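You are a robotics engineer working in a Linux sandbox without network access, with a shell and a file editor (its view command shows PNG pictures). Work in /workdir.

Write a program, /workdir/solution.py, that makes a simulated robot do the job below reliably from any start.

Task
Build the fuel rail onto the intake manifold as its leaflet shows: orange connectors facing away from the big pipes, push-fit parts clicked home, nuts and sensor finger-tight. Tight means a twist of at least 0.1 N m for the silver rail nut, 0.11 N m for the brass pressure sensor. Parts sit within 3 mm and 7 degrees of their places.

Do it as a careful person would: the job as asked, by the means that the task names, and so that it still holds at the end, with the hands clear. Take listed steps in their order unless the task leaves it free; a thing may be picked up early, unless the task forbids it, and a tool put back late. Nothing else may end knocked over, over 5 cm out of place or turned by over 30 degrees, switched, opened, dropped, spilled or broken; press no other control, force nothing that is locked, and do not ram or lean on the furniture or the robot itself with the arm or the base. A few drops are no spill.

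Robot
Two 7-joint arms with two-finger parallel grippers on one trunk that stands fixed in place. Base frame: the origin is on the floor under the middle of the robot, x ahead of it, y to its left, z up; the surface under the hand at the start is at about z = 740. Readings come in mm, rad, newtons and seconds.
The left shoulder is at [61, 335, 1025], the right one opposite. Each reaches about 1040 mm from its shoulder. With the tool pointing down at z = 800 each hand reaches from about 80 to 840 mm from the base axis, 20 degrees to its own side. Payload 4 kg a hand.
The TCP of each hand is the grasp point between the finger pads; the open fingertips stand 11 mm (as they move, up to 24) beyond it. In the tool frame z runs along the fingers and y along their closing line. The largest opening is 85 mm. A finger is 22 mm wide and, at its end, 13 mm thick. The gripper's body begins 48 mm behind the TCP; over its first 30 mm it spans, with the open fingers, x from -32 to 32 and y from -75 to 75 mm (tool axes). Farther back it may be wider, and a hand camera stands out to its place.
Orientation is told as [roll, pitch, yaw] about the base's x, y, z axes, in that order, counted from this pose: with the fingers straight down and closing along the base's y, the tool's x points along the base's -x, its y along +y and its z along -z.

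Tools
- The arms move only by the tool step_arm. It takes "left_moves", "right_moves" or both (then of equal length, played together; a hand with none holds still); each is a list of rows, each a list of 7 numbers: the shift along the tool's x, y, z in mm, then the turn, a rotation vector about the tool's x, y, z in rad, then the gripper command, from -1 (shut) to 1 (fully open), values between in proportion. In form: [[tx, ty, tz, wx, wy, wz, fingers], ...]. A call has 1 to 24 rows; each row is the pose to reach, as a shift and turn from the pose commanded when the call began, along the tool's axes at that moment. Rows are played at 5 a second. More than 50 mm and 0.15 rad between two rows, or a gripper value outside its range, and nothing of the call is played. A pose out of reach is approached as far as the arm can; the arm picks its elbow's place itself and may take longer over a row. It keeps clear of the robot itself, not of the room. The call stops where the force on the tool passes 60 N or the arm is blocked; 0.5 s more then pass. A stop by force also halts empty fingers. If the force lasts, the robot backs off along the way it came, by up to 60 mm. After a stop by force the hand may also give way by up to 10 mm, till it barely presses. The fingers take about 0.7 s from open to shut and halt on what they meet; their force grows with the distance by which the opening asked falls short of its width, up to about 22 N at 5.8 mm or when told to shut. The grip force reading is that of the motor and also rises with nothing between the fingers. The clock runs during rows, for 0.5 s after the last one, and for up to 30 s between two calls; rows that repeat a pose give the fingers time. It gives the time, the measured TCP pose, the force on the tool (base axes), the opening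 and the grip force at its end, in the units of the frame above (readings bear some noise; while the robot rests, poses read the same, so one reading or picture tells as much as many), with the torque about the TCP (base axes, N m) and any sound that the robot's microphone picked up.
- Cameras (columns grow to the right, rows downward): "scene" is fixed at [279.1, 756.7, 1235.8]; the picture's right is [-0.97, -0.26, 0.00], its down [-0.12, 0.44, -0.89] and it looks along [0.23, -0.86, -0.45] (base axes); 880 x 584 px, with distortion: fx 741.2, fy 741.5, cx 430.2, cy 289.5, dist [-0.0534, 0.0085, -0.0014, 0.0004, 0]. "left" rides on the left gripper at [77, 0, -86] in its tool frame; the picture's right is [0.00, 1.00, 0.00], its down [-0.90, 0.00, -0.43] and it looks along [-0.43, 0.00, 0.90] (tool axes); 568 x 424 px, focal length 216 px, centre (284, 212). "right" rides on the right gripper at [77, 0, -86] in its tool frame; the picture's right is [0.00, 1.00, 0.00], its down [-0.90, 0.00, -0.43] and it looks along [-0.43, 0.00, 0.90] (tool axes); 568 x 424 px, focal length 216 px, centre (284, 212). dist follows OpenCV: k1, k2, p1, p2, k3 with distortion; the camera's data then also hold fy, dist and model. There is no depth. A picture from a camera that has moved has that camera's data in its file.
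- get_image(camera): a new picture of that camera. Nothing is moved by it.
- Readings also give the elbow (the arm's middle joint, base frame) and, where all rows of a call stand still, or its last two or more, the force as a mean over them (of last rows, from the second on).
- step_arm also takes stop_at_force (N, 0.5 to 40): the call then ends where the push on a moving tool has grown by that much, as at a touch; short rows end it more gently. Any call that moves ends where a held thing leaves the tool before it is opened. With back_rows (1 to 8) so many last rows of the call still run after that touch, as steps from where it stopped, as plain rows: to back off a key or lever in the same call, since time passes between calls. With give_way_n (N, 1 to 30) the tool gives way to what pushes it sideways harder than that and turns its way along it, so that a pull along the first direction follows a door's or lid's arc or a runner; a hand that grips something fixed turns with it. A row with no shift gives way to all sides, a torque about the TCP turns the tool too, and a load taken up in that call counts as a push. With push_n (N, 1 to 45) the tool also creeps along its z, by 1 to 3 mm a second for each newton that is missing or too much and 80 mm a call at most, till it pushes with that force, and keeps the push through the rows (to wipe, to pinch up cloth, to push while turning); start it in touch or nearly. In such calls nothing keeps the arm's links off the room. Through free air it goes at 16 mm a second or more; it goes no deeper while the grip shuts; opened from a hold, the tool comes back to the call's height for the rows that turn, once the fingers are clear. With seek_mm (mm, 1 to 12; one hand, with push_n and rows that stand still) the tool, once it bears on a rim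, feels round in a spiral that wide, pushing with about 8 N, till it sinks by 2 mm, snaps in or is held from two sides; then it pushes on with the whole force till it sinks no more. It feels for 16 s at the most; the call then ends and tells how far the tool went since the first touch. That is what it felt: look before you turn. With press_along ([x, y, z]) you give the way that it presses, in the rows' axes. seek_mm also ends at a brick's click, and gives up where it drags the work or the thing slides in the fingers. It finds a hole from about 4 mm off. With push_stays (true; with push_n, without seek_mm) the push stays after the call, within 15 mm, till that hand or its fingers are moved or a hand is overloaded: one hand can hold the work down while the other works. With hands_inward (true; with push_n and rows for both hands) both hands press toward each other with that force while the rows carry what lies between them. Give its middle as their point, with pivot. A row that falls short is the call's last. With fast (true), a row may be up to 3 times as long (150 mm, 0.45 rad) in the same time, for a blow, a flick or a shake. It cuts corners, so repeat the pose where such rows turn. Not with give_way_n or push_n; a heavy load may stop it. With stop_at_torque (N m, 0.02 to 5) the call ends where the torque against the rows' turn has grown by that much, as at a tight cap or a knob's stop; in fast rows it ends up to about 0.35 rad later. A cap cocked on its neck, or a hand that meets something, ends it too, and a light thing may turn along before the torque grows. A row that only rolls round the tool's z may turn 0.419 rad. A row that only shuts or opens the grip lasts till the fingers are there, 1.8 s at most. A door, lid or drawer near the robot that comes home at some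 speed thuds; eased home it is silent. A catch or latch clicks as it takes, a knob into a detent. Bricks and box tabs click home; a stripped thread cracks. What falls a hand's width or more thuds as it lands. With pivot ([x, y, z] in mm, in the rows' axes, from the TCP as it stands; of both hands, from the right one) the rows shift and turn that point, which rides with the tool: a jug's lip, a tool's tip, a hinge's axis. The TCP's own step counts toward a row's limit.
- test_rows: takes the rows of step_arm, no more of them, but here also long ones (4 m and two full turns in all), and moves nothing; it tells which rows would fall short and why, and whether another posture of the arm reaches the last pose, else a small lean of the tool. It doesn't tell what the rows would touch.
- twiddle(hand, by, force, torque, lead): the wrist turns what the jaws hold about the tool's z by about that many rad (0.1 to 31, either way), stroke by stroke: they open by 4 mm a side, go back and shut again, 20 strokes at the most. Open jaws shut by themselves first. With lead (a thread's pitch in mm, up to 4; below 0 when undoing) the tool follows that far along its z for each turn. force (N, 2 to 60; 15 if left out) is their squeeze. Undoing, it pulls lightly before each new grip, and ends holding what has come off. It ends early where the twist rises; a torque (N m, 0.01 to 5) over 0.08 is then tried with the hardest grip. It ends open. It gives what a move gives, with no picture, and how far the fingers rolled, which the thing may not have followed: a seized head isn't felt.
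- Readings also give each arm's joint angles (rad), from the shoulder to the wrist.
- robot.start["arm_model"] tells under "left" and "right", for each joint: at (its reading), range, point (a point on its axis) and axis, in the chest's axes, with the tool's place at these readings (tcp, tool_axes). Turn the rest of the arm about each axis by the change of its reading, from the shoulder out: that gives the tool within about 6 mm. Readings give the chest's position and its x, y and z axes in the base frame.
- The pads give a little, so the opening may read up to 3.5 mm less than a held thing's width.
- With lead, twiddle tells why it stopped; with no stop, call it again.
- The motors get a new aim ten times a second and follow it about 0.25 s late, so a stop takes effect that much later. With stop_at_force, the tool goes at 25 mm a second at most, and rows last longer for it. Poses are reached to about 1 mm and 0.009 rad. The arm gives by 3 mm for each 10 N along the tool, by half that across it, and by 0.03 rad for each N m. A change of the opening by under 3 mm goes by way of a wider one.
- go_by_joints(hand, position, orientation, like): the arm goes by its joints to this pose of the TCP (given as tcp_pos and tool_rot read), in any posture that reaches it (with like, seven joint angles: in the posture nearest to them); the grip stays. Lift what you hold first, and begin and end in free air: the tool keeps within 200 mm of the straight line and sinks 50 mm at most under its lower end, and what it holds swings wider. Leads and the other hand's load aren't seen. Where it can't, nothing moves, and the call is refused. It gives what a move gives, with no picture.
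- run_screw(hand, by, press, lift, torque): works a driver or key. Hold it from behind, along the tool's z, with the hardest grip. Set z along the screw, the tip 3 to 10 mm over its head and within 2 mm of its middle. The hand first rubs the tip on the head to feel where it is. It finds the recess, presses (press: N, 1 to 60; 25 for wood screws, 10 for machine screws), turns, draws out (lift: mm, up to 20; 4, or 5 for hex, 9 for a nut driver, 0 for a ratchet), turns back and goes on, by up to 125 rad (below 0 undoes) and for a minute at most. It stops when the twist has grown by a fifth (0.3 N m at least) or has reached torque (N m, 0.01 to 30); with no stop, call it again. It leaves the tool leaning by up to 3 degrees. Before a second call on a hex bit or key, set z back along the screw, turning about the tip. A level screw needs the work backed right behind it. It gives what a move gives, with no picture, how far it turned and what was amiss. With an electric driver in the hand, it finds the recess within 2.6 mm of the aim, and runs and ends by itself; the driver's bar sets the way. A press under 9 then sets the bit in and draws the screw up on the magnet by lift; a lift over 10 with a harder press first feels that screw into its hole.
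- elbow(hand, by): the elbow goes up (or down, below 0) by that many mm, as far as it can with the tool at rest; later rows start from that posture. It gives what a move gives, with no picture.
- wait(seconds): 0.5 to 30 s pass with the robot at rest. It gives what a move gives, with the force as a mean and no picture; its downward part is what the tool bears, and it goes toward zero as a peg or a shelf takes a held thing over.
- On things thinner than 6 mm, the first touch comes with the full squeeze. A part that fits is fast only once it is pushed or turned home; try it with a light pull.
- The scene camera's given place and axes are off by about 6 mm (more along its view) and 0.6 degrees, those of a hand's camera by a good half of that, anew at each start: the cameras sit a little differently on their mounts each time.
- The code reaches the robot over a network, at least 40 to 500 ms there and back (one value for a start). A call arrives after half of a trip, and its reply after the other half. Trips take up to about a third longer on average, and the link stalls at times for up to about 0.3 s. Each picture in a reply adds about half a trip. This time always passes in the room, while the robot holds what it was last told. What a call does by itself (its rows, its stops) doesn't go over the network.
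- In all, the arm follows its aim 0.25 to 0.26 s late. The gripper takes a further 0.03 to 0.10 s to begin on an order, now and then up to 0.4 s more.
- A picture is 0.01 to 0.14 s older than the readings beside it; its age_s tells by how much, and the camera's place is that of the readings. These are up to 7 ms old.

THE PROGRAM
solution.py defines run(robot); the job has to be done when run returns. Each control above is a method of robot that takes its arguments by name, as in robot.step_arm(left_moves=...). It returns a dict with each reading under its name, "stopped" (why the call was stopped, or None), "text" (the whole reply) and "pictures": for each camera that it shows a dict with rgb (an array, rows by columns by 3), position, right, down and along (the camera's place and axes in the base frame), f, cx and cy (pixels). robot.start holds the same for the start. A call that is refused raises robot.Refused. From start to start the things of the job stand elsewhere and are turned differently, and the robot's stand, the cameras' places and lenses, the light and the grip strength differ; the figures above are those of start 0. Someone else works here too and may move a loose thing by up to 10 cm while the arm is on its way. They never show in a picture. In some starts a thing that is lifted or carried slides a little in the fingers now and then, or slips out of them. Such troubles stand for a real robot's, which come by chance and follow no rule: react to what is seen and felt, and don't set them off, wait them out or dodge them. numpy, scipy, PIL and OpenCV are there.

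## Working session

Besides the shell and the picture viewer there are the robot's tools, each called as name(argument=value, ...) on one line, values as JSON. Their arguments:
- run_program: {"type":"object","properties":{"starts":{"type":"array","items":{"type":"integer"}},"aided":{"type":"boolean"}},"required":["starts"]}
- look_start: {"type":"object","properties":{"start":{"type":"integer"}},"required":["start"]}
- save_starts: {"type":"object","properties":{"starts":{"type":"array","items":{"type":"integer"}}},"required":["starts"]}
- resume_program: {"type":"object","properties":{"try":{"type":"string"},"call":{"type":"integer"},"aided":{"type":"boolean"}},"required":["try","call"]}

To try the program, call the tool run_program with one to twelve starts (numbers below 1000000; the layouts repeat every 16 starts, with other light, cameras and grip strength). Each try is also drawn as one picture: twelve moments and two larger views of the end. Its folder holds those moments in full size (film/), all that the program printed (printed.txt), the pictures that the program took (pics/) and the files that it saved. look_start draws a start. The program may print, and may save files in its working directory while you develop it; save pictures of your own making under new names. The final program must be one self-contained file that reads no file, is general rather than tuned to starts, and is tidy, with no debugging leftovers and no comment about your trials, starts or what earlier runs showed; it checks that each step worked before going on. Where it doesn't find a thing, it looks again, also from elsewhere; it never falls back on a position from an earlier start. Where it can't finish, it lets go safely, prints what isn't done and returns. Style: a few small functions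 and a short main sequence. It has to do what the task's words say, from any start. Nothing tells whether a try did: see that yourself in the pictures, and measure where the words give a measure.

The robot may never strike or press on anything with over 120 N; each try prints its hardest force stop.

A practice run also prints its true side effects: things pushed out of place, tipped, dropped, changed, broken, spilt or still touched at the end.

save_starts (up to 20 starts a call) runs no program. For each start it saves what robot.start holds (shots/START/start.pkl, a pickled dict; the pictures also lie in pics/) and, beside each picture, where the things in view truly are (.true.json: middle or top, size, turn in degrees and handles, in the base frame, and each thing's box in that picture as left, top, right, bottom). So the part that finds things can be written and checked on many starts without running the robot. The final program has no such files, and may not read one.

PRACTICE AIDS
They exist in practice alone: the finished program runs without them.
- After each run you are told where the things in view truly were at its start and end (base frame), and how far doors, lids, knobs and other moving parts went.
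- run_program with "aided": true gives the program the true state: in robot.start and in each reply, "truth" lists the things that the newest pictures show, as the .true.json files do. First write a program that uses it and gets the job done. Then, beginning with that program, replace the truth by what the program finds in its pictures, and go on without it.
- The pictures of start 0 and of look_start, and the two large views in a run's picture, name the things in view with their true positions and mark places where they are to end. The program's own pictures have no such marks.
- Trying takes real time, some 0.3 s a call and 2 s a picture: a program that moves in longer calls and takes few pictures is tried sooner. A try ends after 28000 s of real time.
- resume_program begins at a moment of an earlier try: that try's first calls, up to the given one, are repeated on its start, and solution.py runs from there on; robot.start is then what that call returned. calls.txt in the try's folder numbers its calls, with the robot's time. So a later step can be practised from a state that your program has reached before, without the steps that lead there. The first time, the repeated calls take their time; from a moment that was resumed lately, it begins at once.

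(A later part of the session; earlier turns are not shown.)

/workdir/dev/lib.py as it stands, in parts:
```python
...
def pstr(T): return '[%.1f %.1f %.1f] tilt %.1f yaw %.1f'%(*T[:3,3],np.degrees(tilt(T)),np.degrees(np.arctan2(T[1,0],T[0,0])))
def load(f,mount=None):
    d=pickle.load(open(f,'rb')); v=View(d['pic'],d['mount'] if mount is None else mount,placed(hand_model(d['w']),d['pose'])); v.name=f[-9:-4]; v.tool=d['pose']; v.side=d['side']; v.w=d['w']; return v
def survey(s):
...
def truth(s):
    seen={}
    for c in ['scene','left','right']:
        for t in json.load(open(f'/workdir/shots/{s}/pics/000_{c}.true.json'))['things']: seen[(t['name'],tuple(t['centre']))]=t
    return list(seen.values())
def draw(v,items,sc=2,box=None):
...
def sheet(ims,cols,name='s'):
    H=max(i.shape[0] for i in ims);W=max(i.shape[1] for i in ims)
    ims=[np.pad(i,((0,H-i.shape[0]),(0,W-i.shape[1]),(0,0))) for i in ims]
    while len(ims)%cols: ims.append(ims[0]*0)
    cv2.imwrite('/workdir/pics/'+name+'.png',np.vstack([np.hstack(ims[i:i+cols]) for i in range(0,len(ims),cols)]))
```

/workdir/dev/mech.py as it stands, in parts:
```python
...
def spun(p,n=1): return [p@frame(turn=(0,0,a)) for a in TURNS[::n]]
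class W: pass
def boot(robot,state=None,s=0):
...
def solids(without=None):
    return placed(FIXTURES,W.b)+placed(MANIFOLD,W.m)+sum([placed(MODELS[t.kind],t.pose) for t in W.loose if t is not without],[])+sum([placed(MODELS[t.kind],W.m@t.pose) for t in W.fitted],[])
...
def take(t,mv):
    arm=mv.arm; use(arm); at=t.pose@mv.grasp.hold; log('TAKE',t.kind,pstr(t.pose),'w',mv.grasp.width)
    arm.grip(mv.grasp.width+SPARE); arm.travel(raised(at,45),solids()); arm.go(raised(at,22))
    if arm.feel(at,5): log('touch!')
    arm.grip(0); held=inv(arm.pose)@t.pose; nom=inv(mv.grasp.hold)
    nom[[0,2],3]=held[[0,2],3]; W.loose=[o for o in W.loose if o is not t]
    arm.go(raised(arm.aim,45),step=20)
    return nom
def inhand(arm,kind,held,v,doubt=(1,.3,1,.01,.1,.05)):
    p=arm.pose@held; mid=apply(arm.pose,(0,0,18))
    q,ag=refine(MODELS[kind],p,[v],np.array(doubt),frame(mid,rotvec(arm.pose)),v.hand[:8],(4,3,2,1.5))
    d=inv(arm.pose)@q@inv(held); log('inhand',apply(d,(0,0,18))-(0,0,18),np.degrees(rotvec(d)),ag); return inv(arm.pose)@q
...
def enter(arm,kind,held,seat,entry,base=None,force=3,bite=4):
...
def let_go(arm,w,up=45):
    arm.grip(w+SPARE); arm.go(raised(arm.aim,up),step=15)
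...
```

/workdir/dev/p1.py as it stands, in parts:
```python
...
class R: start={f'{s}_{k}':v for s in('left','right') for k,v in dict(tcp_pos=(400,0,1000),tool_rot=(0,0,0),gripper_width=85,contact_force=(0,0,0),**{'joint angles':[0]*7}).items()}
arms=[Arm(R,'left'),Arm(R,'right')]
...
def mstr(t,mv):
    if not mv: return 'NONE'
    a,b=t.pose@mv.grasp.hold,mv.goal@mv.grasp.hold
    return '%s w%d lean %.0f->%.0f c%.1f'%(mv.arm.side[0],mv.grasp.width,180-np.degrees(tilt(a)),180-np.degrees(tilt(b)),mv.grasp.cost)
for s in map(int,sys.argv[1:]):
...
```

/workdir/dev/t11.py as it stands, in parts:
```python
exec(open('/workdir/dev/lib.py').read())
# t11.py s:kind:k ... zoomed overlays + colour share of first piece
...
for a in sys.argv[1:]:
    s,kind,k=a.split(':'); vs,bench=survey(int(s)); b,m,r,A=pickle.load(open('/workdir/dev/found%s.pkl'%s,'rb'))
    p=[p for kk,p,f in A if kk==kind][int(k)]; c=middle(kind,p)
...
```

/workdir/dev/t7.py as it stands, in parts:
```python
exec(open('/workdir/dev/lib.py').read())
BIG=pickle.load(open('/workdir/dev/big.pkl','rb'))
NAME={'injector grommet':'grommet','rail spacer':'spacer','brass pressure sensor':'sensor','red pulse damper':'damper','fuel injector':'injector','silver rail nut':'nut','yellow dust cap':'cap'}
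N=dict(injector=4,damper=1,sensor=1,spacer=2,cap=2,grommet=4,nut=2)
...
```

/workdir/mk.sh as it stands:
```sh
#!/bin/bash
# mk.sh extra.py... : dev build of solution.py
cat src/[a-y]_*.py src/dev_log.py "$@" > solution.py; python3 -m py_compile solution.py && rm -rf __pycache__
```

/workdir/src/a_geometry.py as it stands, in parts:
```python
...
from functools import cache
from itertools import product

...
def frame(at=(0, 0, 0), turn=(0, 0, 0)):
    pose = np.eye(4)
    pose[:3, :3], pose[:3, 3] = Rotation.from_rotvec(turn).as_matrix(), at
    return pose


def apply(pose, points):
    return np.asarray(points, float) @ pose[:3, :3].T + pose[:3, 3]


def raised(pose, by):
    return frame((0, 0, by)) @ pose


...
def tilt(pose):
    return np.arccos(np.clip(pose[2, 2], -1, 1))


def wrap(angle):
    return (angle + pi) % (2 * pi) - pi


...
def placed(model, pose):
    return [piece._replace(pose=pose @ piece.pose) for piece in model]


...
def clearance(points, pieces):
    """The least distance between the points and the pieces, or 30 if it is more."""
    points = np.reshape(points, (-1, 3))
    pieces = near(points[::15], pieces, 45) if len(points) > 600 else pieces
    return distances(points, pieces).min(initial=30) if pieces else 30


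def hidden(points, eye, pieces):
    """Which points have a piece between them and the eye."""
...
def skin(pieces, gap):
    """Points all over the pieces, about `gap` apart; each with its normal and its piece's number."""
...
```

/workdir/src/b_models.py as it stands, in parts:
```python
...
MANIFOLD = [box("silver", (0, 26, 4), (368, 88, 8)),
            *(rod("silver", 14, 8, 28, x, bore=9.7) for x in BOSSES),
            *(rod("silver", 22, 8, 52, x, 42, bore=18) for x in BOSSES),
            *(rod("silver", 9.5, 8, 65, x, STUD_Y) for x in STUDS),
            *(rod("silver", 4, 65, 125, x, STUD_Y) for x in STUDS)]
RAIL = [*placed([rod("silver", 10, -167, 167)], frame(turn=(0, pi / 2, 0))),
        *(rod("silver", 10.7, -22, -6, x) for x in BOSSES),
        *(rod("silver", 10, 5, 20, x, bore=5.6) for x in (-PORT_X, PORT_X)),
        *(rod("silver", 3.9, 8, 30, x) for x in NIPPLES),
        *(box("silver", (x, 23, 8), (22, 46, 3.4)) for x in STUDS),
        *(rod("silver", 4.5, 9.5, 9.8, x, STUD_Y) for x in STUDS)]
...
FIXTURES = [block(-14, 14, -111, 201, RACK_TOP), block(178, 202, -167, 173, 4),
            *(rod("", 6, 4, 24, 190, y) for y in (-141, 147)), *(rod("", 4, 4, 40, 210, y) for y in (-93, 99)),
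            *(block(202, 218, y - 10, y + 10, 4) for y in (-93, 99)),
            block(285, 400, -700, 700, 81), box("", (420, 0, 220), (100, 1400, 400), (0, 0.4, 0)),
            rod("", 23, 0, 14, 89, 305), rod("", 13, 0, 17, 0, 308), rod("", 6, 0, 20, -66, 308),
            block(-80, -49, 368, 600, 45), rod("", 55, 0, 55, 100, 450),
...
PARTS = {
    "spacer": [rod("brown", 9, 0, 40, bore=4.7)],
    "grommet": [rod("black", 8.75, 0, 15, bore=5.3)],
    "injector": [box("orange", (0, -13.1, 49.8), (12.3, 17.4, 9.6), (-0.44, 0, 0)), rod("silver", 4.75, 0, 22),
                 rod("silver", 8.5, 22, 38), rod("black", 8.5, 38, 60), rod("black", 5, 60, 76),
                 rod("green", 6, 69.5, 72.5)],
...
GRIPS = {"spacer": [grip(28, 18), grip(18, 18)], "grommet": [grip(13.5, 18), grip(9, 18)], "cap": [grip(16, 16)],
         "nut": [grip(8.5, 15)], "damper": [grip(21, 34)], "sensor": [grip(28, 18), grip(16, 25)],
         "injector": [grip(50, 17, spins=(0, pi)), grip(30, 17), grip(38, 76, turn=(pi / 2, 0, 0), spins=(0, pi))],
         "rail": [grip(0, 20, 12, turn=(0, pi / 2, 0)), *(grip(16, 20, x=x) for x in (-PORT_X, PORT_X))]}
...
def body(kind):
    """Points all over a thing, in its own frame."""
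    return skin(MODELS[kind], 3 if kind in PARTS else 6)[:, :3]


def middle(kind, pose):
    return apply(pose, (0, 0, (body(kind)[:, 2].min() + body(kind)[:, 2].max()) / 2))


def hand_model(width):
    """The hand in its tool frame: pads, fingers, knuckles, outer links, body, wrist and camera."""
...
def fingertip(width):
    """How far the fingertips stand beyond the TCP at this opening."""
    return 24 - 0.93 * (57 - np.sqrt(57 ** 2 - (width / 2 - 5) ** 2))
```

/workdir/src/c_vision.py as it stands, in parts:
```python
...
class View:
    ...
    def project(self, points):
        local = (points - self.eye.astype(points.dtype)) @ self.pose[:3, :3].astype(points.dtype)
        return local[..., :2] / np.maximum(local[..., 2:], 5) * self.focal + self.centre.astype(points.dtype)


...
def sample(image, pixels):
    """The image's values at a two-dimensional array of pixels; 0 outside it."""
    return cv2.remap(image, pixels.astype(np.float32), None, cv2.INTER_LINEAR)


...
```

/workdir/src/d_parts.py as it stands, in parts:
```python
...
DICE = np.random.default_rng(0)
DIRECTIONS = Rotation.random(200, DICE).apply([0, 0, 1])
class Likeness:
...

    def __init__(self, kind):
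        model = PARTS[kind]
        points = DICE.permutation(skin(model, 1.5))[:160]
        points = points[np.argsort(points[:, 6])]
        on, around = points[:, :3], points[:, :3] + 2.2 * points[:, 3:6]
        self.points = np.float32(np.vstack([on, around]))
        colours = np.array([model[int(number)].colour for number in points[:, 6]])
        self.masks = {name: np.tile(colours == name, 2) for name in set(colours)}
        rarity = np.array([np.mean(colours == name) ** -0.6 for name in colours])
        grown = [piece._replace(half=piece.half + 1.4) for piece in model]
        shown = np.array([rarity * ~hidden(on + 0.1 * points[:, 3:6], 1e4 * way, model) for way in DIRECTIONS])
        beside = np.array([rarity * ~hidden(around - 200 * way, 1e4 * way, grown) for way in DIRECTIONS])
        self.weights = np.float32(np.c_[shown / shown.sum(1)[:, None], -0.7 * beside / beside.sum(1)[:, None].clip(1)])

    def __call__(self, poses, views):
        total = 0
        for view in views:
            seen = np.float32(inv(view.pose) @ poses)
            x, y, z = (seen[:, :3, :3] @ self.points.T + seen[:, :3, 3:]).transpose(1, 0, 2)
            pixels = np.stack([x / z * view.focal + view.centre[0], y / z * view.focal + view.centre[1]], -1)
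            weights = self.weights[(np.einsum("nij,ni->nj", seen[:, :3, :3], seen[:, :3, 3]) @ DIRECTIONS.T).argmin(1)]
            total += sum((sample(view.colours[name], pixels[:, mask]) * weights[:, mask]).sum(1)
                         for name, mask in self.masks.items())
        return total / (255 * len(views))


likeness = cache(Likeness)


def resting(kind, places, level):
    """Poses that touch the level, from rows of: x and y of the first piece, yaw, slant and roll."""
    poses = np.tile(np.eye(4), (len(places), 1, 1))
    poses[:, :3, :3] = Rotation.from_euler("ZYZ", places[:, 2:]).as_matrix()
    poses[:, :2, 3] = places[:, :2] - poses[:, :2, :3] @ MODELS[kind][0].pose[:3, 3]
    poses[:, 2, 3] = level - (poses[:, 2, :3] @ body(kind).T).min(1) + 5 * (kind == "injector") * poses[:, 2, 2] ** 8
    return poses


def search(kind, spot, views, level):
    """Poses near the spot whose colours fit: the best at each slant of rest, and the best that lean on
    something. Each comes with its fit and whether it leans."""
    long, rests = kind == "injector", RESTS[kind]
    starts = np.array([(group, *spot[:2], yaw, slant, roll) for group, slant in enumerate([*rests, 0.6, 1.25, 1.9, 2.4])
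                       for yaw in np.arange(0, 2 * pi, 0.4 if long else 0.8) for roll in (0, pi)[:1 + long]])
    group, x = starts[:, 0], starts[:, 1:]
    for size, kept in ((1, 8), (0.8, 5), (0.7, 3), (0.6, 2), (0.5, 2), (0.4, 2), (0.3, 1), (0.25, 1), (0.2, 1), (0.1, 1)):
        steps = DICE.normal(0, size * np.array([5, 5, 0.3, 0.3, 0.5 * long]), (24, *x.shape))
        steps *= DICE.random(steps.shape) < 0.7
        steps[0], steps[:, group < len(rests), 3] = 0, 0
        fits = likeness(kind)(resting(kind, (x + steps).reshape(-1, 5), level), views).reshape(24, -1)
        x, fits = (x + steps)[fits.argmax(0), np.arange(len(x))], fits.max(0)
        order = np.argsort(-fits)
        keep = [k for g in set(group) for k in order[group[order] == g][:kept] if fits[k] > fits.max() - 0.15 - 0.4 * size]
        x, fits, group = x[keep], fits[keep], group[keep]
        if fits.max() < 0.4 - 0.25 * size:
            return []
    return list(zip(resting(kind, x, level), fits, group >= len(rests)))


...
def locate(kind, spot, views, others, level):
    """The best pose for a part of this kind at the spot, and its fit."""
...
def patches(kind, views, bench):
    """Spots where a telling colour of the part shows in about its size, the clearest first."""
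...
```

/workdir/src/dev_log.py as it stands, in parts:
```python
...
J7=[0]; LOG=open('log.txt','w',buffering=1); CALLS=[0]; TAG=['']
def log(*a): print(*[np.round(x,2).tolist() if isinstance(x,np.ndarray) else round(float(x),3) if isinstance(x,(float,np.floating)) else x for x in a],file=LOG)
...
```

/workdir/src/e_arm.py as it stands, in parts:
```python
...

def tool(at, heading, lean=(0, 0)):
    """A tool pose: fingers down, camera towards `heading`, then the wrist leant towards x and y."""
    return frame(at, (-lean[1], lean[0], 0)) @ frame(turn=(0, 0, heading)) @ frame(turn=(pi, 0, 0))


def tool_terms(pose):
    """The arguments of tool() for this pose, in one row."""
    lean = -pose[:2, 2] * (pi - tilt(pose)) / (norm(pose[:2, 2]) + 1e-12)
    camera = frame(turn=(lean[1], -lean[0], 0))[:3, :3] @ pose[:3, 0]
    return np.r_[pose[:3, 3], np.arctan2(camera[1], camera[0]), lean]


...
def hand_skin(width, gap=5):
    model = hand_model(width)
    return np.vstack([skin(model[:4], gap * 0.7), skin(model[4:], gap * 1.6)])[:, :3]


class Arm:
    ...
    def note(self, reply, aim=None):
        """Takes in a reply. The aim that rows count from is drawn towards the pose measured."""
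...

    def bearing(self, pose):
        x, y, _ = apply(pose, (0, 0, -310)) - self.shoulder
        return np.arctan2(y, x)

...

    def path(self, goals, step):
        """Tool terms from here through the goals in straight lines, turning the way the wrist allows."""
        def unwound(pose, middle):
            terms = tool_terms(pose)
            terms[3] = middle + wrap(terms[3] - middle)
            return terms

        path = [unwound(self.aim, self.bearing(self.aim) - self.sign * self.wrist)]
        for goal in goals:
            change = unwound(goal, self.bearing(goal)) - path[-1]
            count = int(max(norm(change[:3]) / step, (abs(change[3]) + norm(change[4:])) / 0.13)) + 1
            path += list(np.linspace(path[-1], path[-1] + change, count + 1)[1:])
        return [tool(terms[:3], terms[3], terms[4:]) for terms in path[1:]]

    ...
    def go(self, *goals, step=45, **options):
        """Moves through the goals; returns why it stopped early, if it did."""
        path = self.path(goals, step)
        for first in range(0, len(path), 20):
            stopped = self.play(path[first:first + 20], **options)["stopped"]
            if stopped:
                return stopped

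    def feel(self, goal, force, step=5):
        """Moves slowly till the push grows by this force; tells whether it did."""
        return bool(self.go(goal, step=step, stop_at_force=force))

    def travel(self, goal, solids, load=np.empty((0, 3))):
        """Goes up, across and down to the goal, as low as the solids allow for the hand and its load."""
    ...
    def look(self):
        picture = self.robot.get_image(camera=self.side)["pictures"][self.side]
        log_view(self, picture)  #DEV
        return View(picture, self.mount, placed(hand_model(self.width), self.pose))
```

View /workdir/pics/s.png

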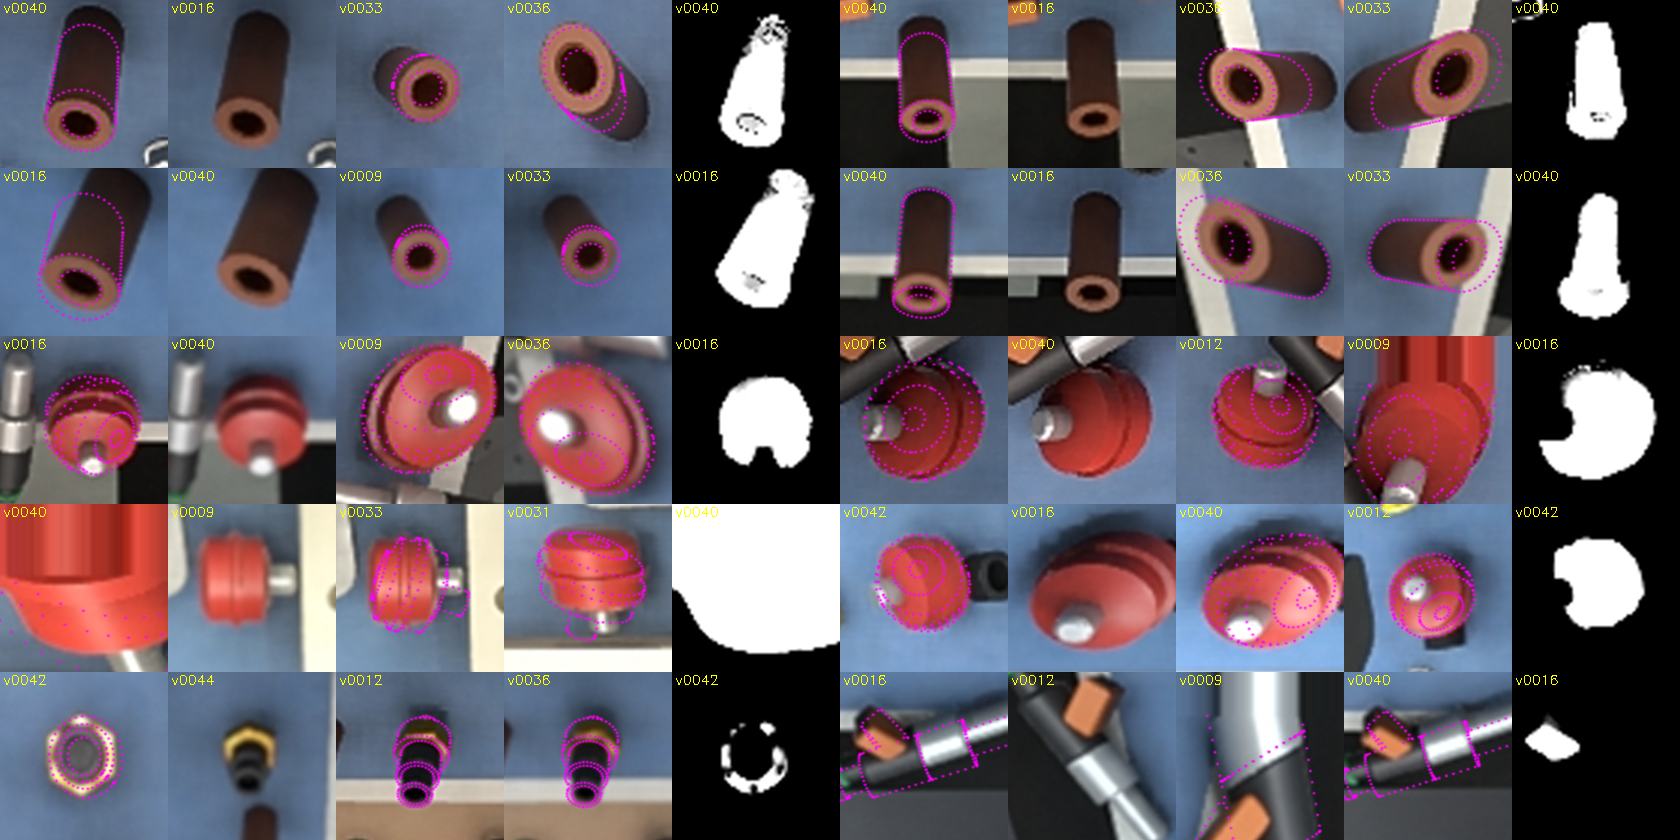

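```bash
cd /workdir; cat > dev/t13.py <<'E'
exec(open('/workdir/dev/lib.py').read())
NAME={'injector grommet':'grommet','rail spacer':'spacer','brass pressure sensor':'sensor','red pulse damper':'damper','fuel injector':'injector','silver rail nut':'nut','yellow dust cap':'cap'}
_p=polish
def polish(kind,pose,views,*a):
    q,f=_p(kind,pose,views,*a); print('   ',pstr(pose),'like %.2f'%likeness(kind)(pose[None],views)[0],'->',pstr(q),'like %.2f fit %.2f'%(likeness(kind)(q[None],views)[0],f)); return q,f
for a in sys.argv[1:]:
    s,kind,k=a.split(':'); vs,bench=survey(int(s)); b,m,r,A=pickle.load(open('/workdir/dev/found%s.pkl'%s,'rb'))
    c=middle(kind,[p for kk,p,f in A if kk==kind][int(k)]); t=min([t for t in truth(s) if NAME.get(t['name'])==kind],key=lambda t:norm(t['centre']-c))
    P=list(patches(kind,vs[6:12]+vs[17:],bench)); sp=[p for p in P if norm(p[:2]-c[:2])<25][0]; print(a,t['centre'],t['tilt'],sp.round())
    locate(kind,sp,vs,placed(MANIFOLD,m)+placed(FIXTURES,b),b[2,3])
E
python3 dev/t13.py 5:spacer:1 12:spacer:1 6:damper:0 9:damper:0 8:damper:0
```

```text
5:spacer:1 [381.0, 131.0, 760.0] 0 [380. 132. 770.]
    [373.3 135.1 739.9] tilt 0.0 yaw 162.7 like 0.65 -> [373.9 133.3 739.9] tilt 0.0 yaw 162.7 like 0.53 fit 0.19
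    [371.6 136.1 742.4] tilt 16.0 yaw 159.9 like 0.71 -> [370.8 134.3 742.7] tilt 15.8 yaw 160.0 like 0.48 fit 0.42
    [354.6 139.0 747.2] tilt 55.5 yaw -21.1 like 0.59 -> [354.3 140.9 747.9] tilt 57.6 yaw -21.1 like 0.47 fit 0.22
    [381.8 131.7 780.8] tilt 163.9 yaw -27.1 like 0.63 -> [381.1 130.6 781.2] tilt 161.5 yaw -27.0 like 0.43 fit 0.31
    [371.7 131.9 780.8] tilt 170.7 yaw -50.3 like 0.68 -> [372.4 131.6 780.9] tilt 169.7 yaw -50.4 like 0.56 fit 0.16
12:spacer:1 [283.0, 229.0, 760.0] 0 [284. 230. 770.]
    [277.9 236.1 739.5] tilt 0.0 yaw 150.6 like 0.64 -> [279.8 235.0 739.5] tilt 0.0 yaw 150.6 like 0.59 fit 0.17
    [251.8 250.7 748.4] tilt 90.0 yaw -18.4 like 0.51 -> [252.7 249.5 748.3] tilt 90.0 yaw -27.7 like 0.51 fit 0.08
    [276.0 234.4 741.7] tilt 14.5 yaw -18.1 like 0.61 -> [280.1 231.8 741.0] tilt 6.7 yaw -18.2 like 0.44 fit 0.39
    [272.5 242.1 746.5] tilt 52.2 yaw -45.1 like 0.54 -> [273.5 242.5 745.7] tilt 49.4 yaw -45.2 like 0.35 fit 0.16
    [283.9 225.6 779.4] tilt 154.4 yaw -62.2 like 0.65 -> [285.2 226.7 779.2] tilt 158.1 yaw -62.1 like 0.43 fit 0.18
    [278.5 233.8 780.1] tilt 175.1 yaw 93.6 like 0.60 -> [280.2 232.0 780.3] tilt 176.7 yaw 93.4 like 0.42 fit 0.22
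6:damper:0 [325.0, 99.0, 756.0] 180 [328.  99. 759.]
    [330.7 99.9 739.4] tilt 0.0 yaw -146.7 like 0.74 -> [330.7 99.8 738.8] tilt 0.0 yaw -146.7 like 0.74 fit 0.36
    [321.1 98.8 772.4] tilt 180.0 yaw -84.1 like 0.85 -> [320.5 98.7 772.2] tilt 180.0 yaw -84.1 like 0.84 fit 0.37
    [314.1 83.1 752.7] tilt 80.2 yaw 50.2 like 0.85 -> [313.5 82.8 752.3] tilt 80.2 yaw 50.4 like 0.84 fit 0.32
    [307.7 106.1 753.3] tilt 81.9 yaw -22.1 like 0.82 -> [307.5 105.9 749.2] tilt 74.5 yaw -21.7 like 0.79 fit 0.41
    [314.4 82.8 752.6] tilt 80.1 yaw 52.8 like 0.85 -> [312.4 82.7 750.7] tilt 80.9 yaw 52.9 like 0.87 fit 0.34
    [314.9 82.7 753.5] tilt 82.4 yaw 53.1 like 0.85 -> [313.3 82.7 751.1] tilt 81.8 yaw 53.1 like 0.88 fit 0.36
    [310.4 86.7 755.4] tilt 87.3 yaw 35.7 like 0.85 -> [308.6 86.4 752.8] tilt 86.7 yaw 35.8 like 0.85 fit 0.36
9:damper:0 [374.0, 41.0, 759.0] 113 [372.  35. 760.]
    [372.8 38.0 740.4] tilt 0.0 yaw -63.2 like 0.75 -> [374.1 37.6 740.0] tilt 0.0 yaw -63.2 like 0.72 fit 0.40
    [354.6 25.2 753.7] tilt 80.2 yaw 30.2 like 0.74 -> [353.4 27.5 753.7] tilt 80.2 yaw 24.9 like 0.73 fit 0.39
    [366.8 48.1 743.1] tilt 34.4 yaw -63.4 like 0.79 -> [368.2 45.1 740.5] tilt 27.2 yaw -63.2 like 0.71 fit 0.44
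    [359.0 46.9 745.8] tilt 55.7 yaw -38.3 like 0.80 -> [359.6 45.4 744.2] tilt 49.4 yaw -38.0 like 0.75 fit 0.52
    [353.4 34.2 751.5] tilt 74.6 yaw 8.4 like 0.76 -> [353.6 35.4 750.3] tilt 68.1 yaw 7.6 like 0.74 fit 0.44
    [353.5 36.9 750.8] tilt 72.0 yaw -0.5 like 0.76 -> [354.4 38.1 748.6] tilt 63.6 yaw -1.1 like 0.73 fit 0.46
8:damper:0 [419.0, 225.0, 755.0] 80 [423. 225. 760.]
    [427.5 223.9 740.1] tilt 0.0 yaw 68.3 like 0.66 -> [425.9 224.0 740.0] tilt 0.0 yaw 68.3 like 0.61 fit 0.24
    [401.7 225.6 753.4] tilt 80.2 yaw -3.2 like 0.77 -> [402.3 226.0 753.2] tilt 80.2 yaw -5.3 like 0.75 fit 0.38
    [419.5 225.6 741.9] tilt 22.3 yaw 7.5 like 0.72 -> [416.6 223.5 742.3] tilt 28.0 yaw 7.4 like 0.67 fit 0.25
    [402.6 226.2 749.7] tilt 69.2 yaw 0.7 like 0.84 -> [403.7 226.9 749.7] tilt 72.3 yaw 1.4 like 0.73 fit 0.40
    [439.1 238.0 749.1] tilt 67.4 yaw -141.5 like 0.76 -> [440.3 235.8 747.9] tilt 66.9 yaw -141.5 like 0.65 fit 0.22
    [401.4 219.5 771.3] tilt 135.7 yaw -158.9 like 0.74 -> [402.4 219.2 771.5] tilt 134.5 yaw -158.9 like 0.70 fit 0.29
```

```bash
cd /workdir; cat > dev/t14.py <<'E'
exec(open('/workdir/dev/lib.py').read())
ims=[]
for s,kind,p in((5,'spacer',frame((381,131,740))),(6,'damper',frame((325,99,773),(pi,0,0)))):
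    vs,bench=survey(s); c=middle(kind,p)
    around = c + 12 * np.array([(0, 0, 0), (1, 0, 0), (-1, 0, 0), (0, 1, 0), (0, -1, 0)])
    vs=sorted([v for v in vs if sample(v.clear,v.project(around)[None]).all()],key=lambda v:norm(v.eye-c))[:8]
    print([(v.name,round(float(likeness(kind)(p[None],[v])[0]),2),int(norm(v.eye-c))) for v in vs])
    ims+=[draw(v,[placed(PARTS[kind],p)],3,(c,28)) for v in vs]
sheet(ims,8)
E
python3 dev/t14.py
```

```text
[('v0040', 0.39, 196), ('v0016', 0.41, 204), ('v0033', 0.27, 222), ('v0036', 0.25, 226), ('v0009', 0.25, 230), ('v0012', 0.25, 232), ('v0018', 0.21, 250), ('v0031', 0.22, 258)]
[('v0016', 0.56, 230), ('v0040', 0.57, 233), ('v0009', 0.54, 239), ('v0036', 0.58, 242), ('v0012', 0.55, 242), ('v0033', 0.54, 245), ('v0018', 0.55, 248), ('v0031', 0.58, 282)]
```

View /workdir/pics/s.png

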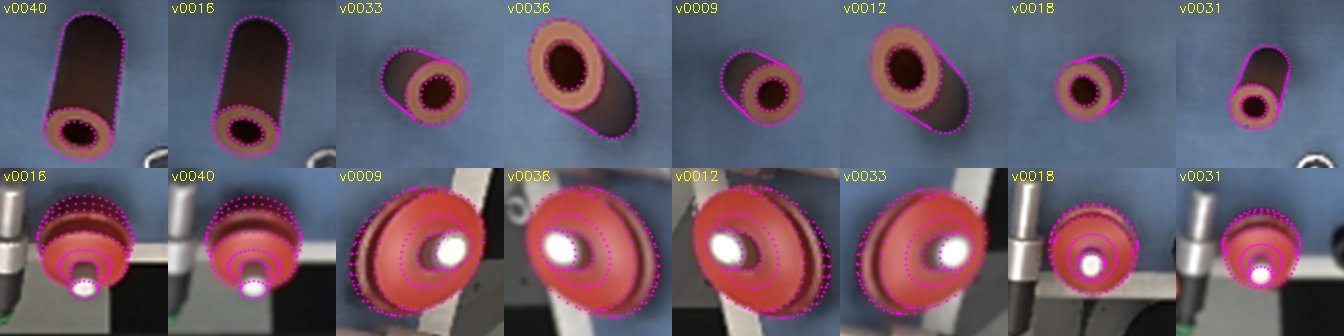

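```bash
cd /workdir; python3 - <<'E'
p='/workdir/src/d_parts.py'; s=open(p).read()
a=s.index('    def __init__(self, kind):'); b=s.index('likeness = cache')
s=s[:a]+'''    def __init__(self, kind):
        model, self.groups = PARTS[kind], []
        points, grown = DICE.permutation(skin(model, 1.2)), [piece._replace(half=piece.half + 1.4) for piece in model]
        colours = np.array([model[int(number)].colour for number in points[:, 6]])
        shares = {name: np.mean(colours == name) ** 0.4 for name in sorted(set(colours))}
        for name, share in shares.items():
            share /= sum(shares.values())
            on, normal = np.hsplit(points[colours == name][:int(200 * share), :6], 2)
            around = on + 2.2 * normal
            shown = np.array([(normal @ way).clip(0) * ~hidden(on + 0.1 * normal, 1e4 * way, model) for way in DIRECTIONS])
            beside = np.array([~hidden(around - 200 * way, 1e4 * way, grown) for way in DIRECTIONS])
            shown, beside = (seen / (seen.sum(1, keepdims=True) + 1) for seen in (shown, beside))
            self.groups.append((name, np.float32(np.vstack([on, around]).T), np.float32(np.c_[shown, -0.6 * beside] * share / 255),
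                                share * (1 - shown.sum(1)) / 2))

    def __call__(self, poses, views):
        total = 0
        for view in views:
            seen = np.float32(inv(view.pose) @ poses)
            way = (np.einsum("nij,ni->nj", seen[:, :3, :3], seen[:, :3, 3]) @ DIRECTIONS.T).argmin(1)
            for name, points, weights, unseen in self.groups:
                x, y, z = (seen[:, :3, :3] @ points + seen[:, :3, 3:]).transpose(1, 0, 2)
                pixels = np.stack([x / z * view.focal + view.centre[0], y / z * view.focal + view.centre[1]], -1)
                total += (sample(view.colours[name], pixels) * weights[way]).sum(1) + unseen[way]
        return total / len(views)


'''+s[b:]
s=s.replace("view.centre[0]","float(view.centre[0])").replace("view.centre[1]","float(view.centre[1])")
open(p,'w').write(s)
E
cat > dev/b1.py <<'E'
exec(open('/workdir/dev/lib.py').read())
# benchmark locate() from true spots. b1.py kinds|all starts...
BIG=pickle.load(open('/workdir/dev/big.pkl','rb'))
NAME={'injector grommet':'grommet','rail spacer':'spacer','brass pressure sensor':'sensor','red pulse damper':'damper','fuel injector':'injector','silver rail nut':'nut','yellow dust cap':'cap'}
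F={}
for s in map(int,sys.argv[2:]):
    vs,bench=survey(s); m,r=BIG[s]; big=placed(MANIFOLD,m)+placed(RAIL,r)+placed(FIXTURES,bench); P={}
    for t in truth(s):
        kind=NAME.get(t['name'])
        if not kind or sys.argv[1]!='all' and kind[:3] not in sys.argv[1]: continue
        if kind not in P: P[kind]=np.array(list(patches(kind,vs[6:12]+vs[17:],bench)))
        c=np.array(t['centre']); d=norm(P[kind][:,:2]-c[:2],axis=1); k=np.flatnonzero(d<(28 if kind=='injector' else 12))
        if not len(k): print(s,kind,'NO PATCH',c-bench[:3,3]); continue
        t0=time.time(); p,f=locate(kind,P[kind][k[0]],vs,big,bench[2,3]); e=apply(p,(body(kind).min(0)+body(kind).max(0))/2)-c
        dt=abs(np.degrees(tilt(p))-t['tilt']); dt=min(dt,abs(180-np.degrees(tilt(p))-t['tilt'])) if kind in('spacer','grommet') else dt
        F.setdefault(kind,[]).append((f,time.time()-t0))
        if norm(e)>2 or dt>6 or f<.4: print(s,kind,(c-bench[:3,3])[:2].round(),'k',k[0],'fit %.2f e %.1f %.1f tilt %.0f/%d'%(f,norm(e[:2]),e[2],np.degrees(tilt(p)),t['tilt']))
print({k:np.mean(v,0).round(2).tolist() for k,v in F.items()})
E
cat > dev/b1.sh <<'E'
python3 dev/b1.py $1 0 1 2 3 4 5 6 7 > /tmp/o1 2>&1 & python3 dev/b1.py $1 8 9 10 11 12 13 14 15 > /tmp/o2 2>&1; wait; cat /tmp/o1 /tmp/o2
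E
time bash dev/b1.sh all
```

```text
1 grommet [ -66. -158.] k 5 fit 0.32 e 2.5 -3.9 tilt 0/44
2 grommet [-122.  264.] k 0 fit 0.65 e 0.9 1.3 tilt 8/0
4 injector [ 86. 242.] k 0 fit 0.40 e 4.5 1.2 tilt 91/90
4 injector [-46. 134.] k 4 fit 0.43 e 5.1 1.6 tilt 69/69
5 injector [-73. 253.] k 0 fit 0.64 e 23.5 -0.5 tilt 89/90
6 grommet [-113.    9.] k 6 fit 0.77 e 0.5 1.6 tilt 7/0
6 injector [-69. 274.] k 1 fit 0.52 e 0.9 2.7 tilt 88/90
7 injector [-95.  64.] k 2 fit 0.60 e 1.5 4.5 tilt 88/90
7 injector [-82. 289.] k 0 fit 0.58 e 0.4 2.2 tilt 89/90
7 nut [-106.  130.] k 1 fit 0.36 e 18.6 4.0 tilt 108/0
{'grommet': [0.77, 0.74], 'spacer': [0.7, 0.71], 'sensor': [0.53, 0.99], 'damper': [0.62, 1.16], 'injector': [0.6, 1.56], 'nut': [0.66, 0.91], 'cap': [0.71, 0.94]}
9 injector [-111.  204.] k 2 fit 0.62 e 1.1 3.0 tilt 89/90
9 injector [-34.   2.] k 1 fit 0.57 e 1.9 4.1 tilt 89/90
9 injector [50. -1.] k 3 fit 0.71 e 0.2 2.1 tilt 80/79
10 injector [55. 82.] k 3 fit 0.71 e 2.4 -4.8 tilt 87/90
10 injector [ -2. 308.] k 0 fit 0.36 e 1.1 3.8 tilt 89/90
10 injector [-96.  81.] k 1 fit 0.67 e 0.8 3.1 tilt 88/90
13 injector [-130.   35.] k 2 fit 0.53 e 2.5 4.5 tilt 88/90
13 cap [ 161. -160.] k 0 fit 0.65 e 0.8 0.9 tilt 95/86
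14 injector [-52. 176.] k 2 fit 0.54 e 3.5 6.3 tilt 89/90
14 injector [-93. -81.] k 1 fit 0.59 e 0.9 2.9 tilt 89/90
15 grommet [-75.  -7.] k 4 fit 0.40 e 0.6 -1.3 tilt 0/0
15 injector [-109.   78.] k 1 fit 0.60 e 1.3 3.0 tilt 89/90
{'grommet': [0.75, 0.74], 'spacer': [0.68, 0.69], 'sensor': [0.49, 1.07], 'damper': [0.61, 1.11], 'injector': [0.59, 1.53], 'nut': [0.68, 0.95], 'cap': [0.73, 0.94]}
real	3m12.838s
user	6m17.564s
sys	0m2.598s
```

```bash
cd /workdir; python3 - <<'E'
p='/workdir/src/d_parts.py'; s=open(p).read()
s=s.replace("steps[0], steps[:, group < len(rests), 3] = 0, 0","steps[0], steps[:, group < len(rests), 3:] = 0, 0").replace("[*rests, 0.6, 1.25, 1.9, 2.4]","[*rests, 0.6, 1.35, 1.8, 2.4]")
open(p,'w').write(s)
p='/workdir/src/e_arm.py'; s=open(p).read()
a=s.index('def tool_terms'); b=s.index('@cache')
s=s[:a]+'''def heading(poses):
    camera = poses[..., :2, 0] + poses[..., :2, 2] * poses[..., 2, :1] / (1 - poses[..., 2, 2:3])
    return np.arctan2(camera[..., 1], camera[..., 0])


def tool_terms(pose):
    """The arguments of tool() for this pose, in one row."""
    return np.r_[pose[:3, 3], heading(pose), -pose[:2, 2] * (pi - tilt(pose)) / (norm(pose[:2, 2]) + 1e-12)]


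'''+s[b:]
s=s.replace('''def tool(at, heading, lean=(0, 0)):
    """A tool pose: fingers down, camera towards `heading`,''','''def tool(at, yaw, lean=(0, 0)):
    """A tool pose: fingers down, camera towards `yaw`,''').replace("frame(turn=(0, 0, heading))","frame(turn=(0, 0, yaw))")
a=s.index('    def bearing('); b=s.index('    def path(')
s=s[:a]+'''    def stretch(self, poses):
        """From the shoulder to the wrist."""
        return poses[..., :3, 3] - 310 * poses[..., :3, 2] - self.shoulder

    def bearing(self, poses):
        return np.arctan2(self.stretch(poses)[..., 1], self.stretch(poses)[..., 0])

    def strain(self, poses):
        """How awkward poses are for this arm; infinite where they are out of reach."""
        length, bearing = norm(self.stretch(poses), axis=-1), self.bearing(poses)
        twist = abs(wrap(heading(poses) - bearing))
        within = (length > 300) & (length < 710) & (twist < 2.75 - 0.4 * (pi - tilt(poses))) & (bearing * self.sign > -1.2)
        return np.where(within, 0.04 * twist ** 2 + ((length - 480) / 400) ** 2, np.inf)

'''+s[b:]
open(p,'w').write(s)
p='/workdir/src/a_geometry.py'; s=open(p).read()
s=s.replace("np.clip(pose[2, 2], -1, 1)","np.clip(pose[..., 2, 2], -1, 1)").replace("from itertools import product","from heapq import heappop, heappush\nfrom itertools import product")
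s=s.replace('''def apply(pose''','''def frames(axes, angles):
    """Poses at the origin, one for each row of Euler angles."""
    poses = np.tile(np.eye(4), (len(angles), 1, 1))
    poses[:, :3, :3] = Rotation.from_euler(axes, angles).as_matrix()
    return poses


def apply(pose''')
open(p,'w').write(s)
p='/workdir/src/d_parts.py'; s=open(p).read()
s=s.replace('''    poses = np.tile(np.eye(4), (len(places), 1, 1))
    poses[:, :3, :3] = Rotation.from_euler("ZYZ", places[:, 2:]).as_matrix()
''','''    poses = frames("ZYZ", places[:, 2:])
''')
open(p,'w').write(s)
E
cat > src/f_plan.py <<'E'
# ---------------------------------------------------------------- planning grasps

Thing = namedtuple("Thing", "kind pose")
Move = namedtuple("Move", "arm hold width goal")
TURNS = np.arange(24) * pi / 12
SPUN = frames("z", TURNS[:, None])
SPARE = 8


def awkwardness(tools):
    """The cost of a hand's slant; infinite if it leans too far or closes too steeply."""
    lean, cant = pi - tilt(tools), abs(tools[..., 2, 1])
    return np.where((lean < 1.1) & (cant < 0.3), 0.5 * lean + 0.4 * lean ** 2 + 2 * cant, np.inf)


def grasps(thing):
    """The ways to take a thing as it lies: the tool's poses in its frame, the widths and the costs."""
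    found = []
    for rank, (spot, width, depth, spins) in enumerate(GRIPS[thing.kind]):
        _, _, (x, y, _, _), _ = thing.pose @ spot
        turns = spot @ frames("ZYX", list(product(spins or np.arctan2(y, x) + TURNS, TURNS, [pi])))
        for turn, cost in zip(turns, awkwardness(thing.pose @ turns)):
            found += [(turn @ frame((shift, 0, depth - fingertip(width))), width, cost + 0.3 * rank + 0.06 * abs(shift))
                      for shift in (0, -6, 6) if cost < np.inf]
    return map(np.array, zip(*found))


def cheapest(costs, surcharge):
    """Yields indices by rising cost plus surcharge, working out no more surcharges than it must."""
    waiting = []
    for index in np.argsort(costs)[:np.isfinite(costs).sum()]:
        while waiting and waiting[0][0] <= costs[index]:
            yield heappop(waiting)[1]
        if (total := costs[index] + surcharge(index)) < np.inf:
            heappush(waiting, (total, index))
    yield from (index for _, index in sorted(waiting))


class Planner:
    """Finds grasps that keep the hand clear of the solids, both where a thing is and where it goes."""

    def __init__(self, arms, solids, level):
        self.arms, self.solids, self.level, self.gaps = arms, solids, level, {}

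    def tightness(self, pose, width):
        """The cost of the lack of room round the open hand; infinite if it would touch."""
        key = (*np.round(pose[:3] * [20, 20, 20, 2]).flat, width)
        if key not in self.gaps:
            points = apply(pose, hand_skin(width + SPARE))
            self.gaps[key] = clearance(points, self.solids) if points[:, 2].min() > self.level + 0.7 else 0
        return 0.15 * max(5 - self.gaps[key], 0) if self.gaps[key] > 0.4 else np.inf

    def move(self, thing, goals, on_axis=False):
        """The easiest move of the thing to one of the goals, or None."""
        def pick_cost(index):
            hold, width = holds[index % len(holds)], widths[index % len(holds)]
            pinched = clearance(apply(inv(hold), body(thing.kind)), hand_model(width)) < -0.7
            return np.inf if pinched else self.tightness(thing.pose @ hold, width)

        holds, widths, costs = grasps(thing)
        costs[on_axis & (abs(holds[:, :2, 2:]).max((1, 2)) > 0.01)] = np.inf
        ends = np.array(goals) @ holds[:, None]
        places = np.vstack([awkwardness(ends) + 0.5 * arm.strain(raised(ends, 30)) for arm in self.arms])
        picks = np.concatenate([costs + arm.strain(thing.pose @ holds) for arm in self.arms])
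        for pick in cheapest(picks + places.min(1), pick_cost):
            side, k = divmod(pick, len(holds))
            for place in cheapest(places[pick], lambda place: self.tightness(ends[k, place], widths[k])):
                return Move(self.arms[side], holds[k], widths[k], goals[place])


E
sed -i 's/mv\.grasp\.hold/mv.hold/g; s/mv\.grasp\.width/mv.width/g; s/,mv\.grasp\.cost)/,0)/' dev/p1.py dev/mech.py; python3 dev/p1.py 0 | cut -c1-100
cat > dev/x7.py <<'E'
def twid(arm,by,lead,tq):
    r=arm.robot.twiddle(hand=arm.side,by=by,lead=lead,torque=tq); arm.note(r); return r
def go_on(kind,base,seats,entry,axis=False):
    t=[t for t in W.loose if t.kind==kind][0]
    mv=Planner(W.arms,solids(t),W.b[2,3]).move(t,sum([spun(base@frame(p)) for p in seats],[]),axis)
    seat=inv(base)@mv.goal; held=take(t,mv); return mv.arm,held,seat,mv.width
def run(robot):
    boot(robot); R=raised(W.loose[-1].pose,.5); J7[0]=1
    for kind,seats,entry in(('damper',[(-38,0,11)],9),('cap',[(-152,0,14)],16)):
      try:
        arm,held,seat,w=go_on(kind,R,seats,entry); at=enter(arm,kind,held,seat,entry,R,bite=3.5)
        for F in(5,12): arm.feel(raised(at,-6)@inv(held),F,2); log('END',F,(inv(R)@arm.pose@held)[:3,3])
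        let_go(arm,w); W.loose.append(Thing(kind,R@seat)); v=arm.look(); p,f=polish(kind,R@seat,[v],placed(RAIL,R),(.3,.3,3,.03,.03,.2)); log('CHECK',pstr(inv(R)@p),f)
      except Trouble as e: log('TROUBLE',e); let_go(arm,w)
    for kind,B,seats,entry,lead in(('sensor',R,[(38,0,11)],9,1.),('nut',W.m,[(96,34,115)],11,1.25)):
        arm,held,seat,w=go_on(kind,B,seats,entry,True)
        arm.travel(raised(B@seat,entry+6)@inv(held),solids(),apply(held,body(kind))); inhand(arm,kind,held,arm.look())
        arm.go(raised(B@seat,entry+3)@inv(held)); arm.feel(raised(B@seat,-4)@inv(held),3,1.5); log('TOUCH',(inv(B)@arm.pose@held)[:3,3])
        for k in range(2):
            r=twid(arm,12,lead,.14); log('TW',(inv(B)@arm.pose@held)[:3,3]); arm.opening=arm.width
        let_go(arm,w); v=arm.look(); p,f=polish(kind,B@seat,[v],[],(.3,.3,5,.03,.03,.2)); log('CHECK',pstr(inv(B)@p),f)
E
./mk.sh dev/mech.py dev/x7.py
```

```text
0 injector [-84.1 54.0 8.2] tilt 89.5 yaw 159.3 rack r w17 lean 30->60 c0.0 0.4s
0 injector [61.1 200.8 8.6] tilt 89.9 yaw -168.8 rack l w17 lean 45->45 c0.0 0.1s
0 injector [-101.8 146.6 8.0] tilt 89.5 yaw -160.7 rack NONE 0.1s
0 injector [271.4 45.1 7.3] tilt 88.9 yaw -176.6 rack NONE 0.1s
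0 damper [-67.9 144.0 0.5] tilt 0.0 yaw -22.4 r w34 lean 0->0 c0.0 0.2s
0 sensor [-105.4 -221.3 -0.1] tilt 0.1 yaw 83.6 l w18 lean 0->0 c0.0 0.2s
0 spacer [45.2 -283.6 0.1] tilt 0.0 yaw -90.7 r w18 lean 0->0 c0.0 0.2s
0 spacer [-73.5 -83.5 -0.3] tilt 0.1 yaw -116.8 l w18 lean 0->0 c0.0 0.2s
0 cap [24.7 77.3 -0.2] tilt 0.0 yaw 54.0 l w16 lean 0->0 c0.0 1.1s
0 cap [42.3 -6.0 -0.0] tilt 0.0 yaw 133.5 r w16 lean 0->0 c0.0 0.1s
0 grommet [-0.3 254.1 0.1] tilt 0.0 yaw -94.8 l w18 lean 0->0 c0.0 0.8s
0 grommet [-77.4 -10.2 0.2] tilt 0.0 yaw -45.4 l w18 lean 0->0 c0.0 0.7s
0 grommet [-54.7 194.6 0.2] tilt 0.0 yaw -23.2 l w18 lean 0->0 c0.0 0.7s
0 grommet [-3.6 -204.5 -0.1] tilt 0.0 yaw -39.7 r w18 lean 0->0 c0.0 0.7s
0 nut [-54.7 -201.0 0.1] tilt 0.0 yaw -75.4 r w15 lean 0->0 c0.0 0.1s
0 nut [74.5 -213.1 8.3] tilt 97.4 yaw 144.7 NONE 0.0s
0 rail [189.6 2.9 33.7] tilt 0.2 yaw -90.0 l w20 lean 0->0 c0.0 0.2s
```

run_program(starts=[0])

```text
start 0: the program crashed; ended at 196 s after 55 calls; force stops 0; side effects: none; picture: runs/016_start0/film.png
truly, at the start (base frame, mm): intake manifold middle [550.0, 1.0, 803.0], turned -90.0 degrees; fuel rail middle [643.0, 3.0, 778.0], turned -90.0 degrees; injector grommet middle [381.0, 195.0, 747.0], turned 130.0 degrees; injector grommet middle [358.0, -10.0, 747.0], turned -179.0 degrees; injector grommet middle [432.0, -204.0, 747.0], turned 174.0 degrees; injector grommet middle [435.0, 254.0, 747.0], turned 137.0 degrees; rail spacer middle [362.0, -83.0, 760.0], turned -148.0 degrees; rail spacer middle [480.0, -284.0, 760.0], turned -66.0 degrees; brass pressure sensor middle [330.0, -221.0, 760.0], turned 144.0 degrees; red pulse damper middle [368.0, 144.0, 757.0], turned -89.0 degrees; fuel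 injector middle [360.0, 92.0, 748.0], turned 178.0 degrees; fuel injector middle [495.0, 240.0, 748.0], turned -167.0 degrees; fuel injector middle [322.0, 183.0, 748.0], turned -150.0 degrees; fuel injector middle [699.0, 7.0, 748.0], turned 0.0 degrees; silver rail nut middle [381.0, -201.0, 745.0], turned 9.0 degrees; yellow dust cap middle [478.0, -6.0, 749.0], turned 65.0 degrees
truly, at the end (base frame, mm): intake manifold middle [550.0, 1.0, 803.0], turned -90.0 degrees; fuel rail middle [643.0, 2.0, 778.0], turned -90.0 degrees; injector grommet middle [381.0, 195.0, 747.0], turned 130.0 degrees; injector grommet middle [358.0, -10.0, 747.0], turned -179.0 degrees; injector grommet middle [432.0, -204.0, 747.0], turned 174.0 degrees; injector grommet middle [435.0, 254.0, 747.0], turned 137.0 degrees; rail spacer middle [362.0, -83.0, 760.0], turned -148.0 degrees; rail spacer middle [480.0, -284.0, 760.0], turned -66.0 degrees; brass pressure sensor middle [625.0, -33.0, 807.0], turned 26.0 degrees; red pulse damper middle [625.0, 42.0, 802.0], turned -134.0 degrees; fuel injector middle [360.0, 92.0, 748.0], turned 178.0 degrees; fuel injector middle [495.0, 240.0, 748.0], turned -167.0 degrees; fuel injector middle [322.0, 183.0, 748.0], turned -150.0 degrees; fuel injector middle [699.0, 7.0, 748.0], turned 0.0 degrees; silver rail nut middle [381.0, -201.0, 745.0], turned 9.0 degrees; yellow dust cap middle [478.0, -6.0, 749.0], turned 65.0 degrees
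Traceback (most recent call last):
  File "solution.py", line 870, in run
    arm,held,seat,w=go_on(kind,B,seats,entry,True)
                    ~~~~~^^^^^^^^^^^^^^^^^^^^^^^^^
  File "solution.py", line 860, in go_on
    seat=inv(base)@mv.goal; held=take(t,mv); return mv.arm,held,seat,mv.width
                                 ~~~~^^^^^^
  File "solution.py", line 772, in take
    arm=mv.arm; use(arm); at=t.pose@mv.hold; log('TAKE',t.kind,pstr(t.pose),'w',mv.width)
                ~~~^^^^^
  File "solution.py", line 767, in use
    if a is not arm and apart(a.pose,a.home)>10: a.travel(a.home,solids())
                                                 ~~~~~~~~^^^^^^^^^^^^^^^^^
  File "solution.py", line 645, in travel
    stopped = self.go(corners[0], corners[0], corners[1], corners[1], goal, goal)
  File "solution.py", line 628, in go
    stopped = self.play(path[first:first + 20], **options)["stopped"]
              ~~~~~~~~~^^^^^^^^^^^^^^^^^^^^^^^^^^^^^^^^^^^
  File "solution.py", line 622, in play
    return self.note(self.robot.step_arm(**{f"{self.side}_moves": rows}, **options), poses[-1])
                     ~~~~~~~~~~~~~~~~~~~^^^^^^^^^^^^^^^^^^^^^^^^^^^^^^^^^^^^^^^^^^^
Refused: row 1 steps farther than a row can; nothing moved
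```

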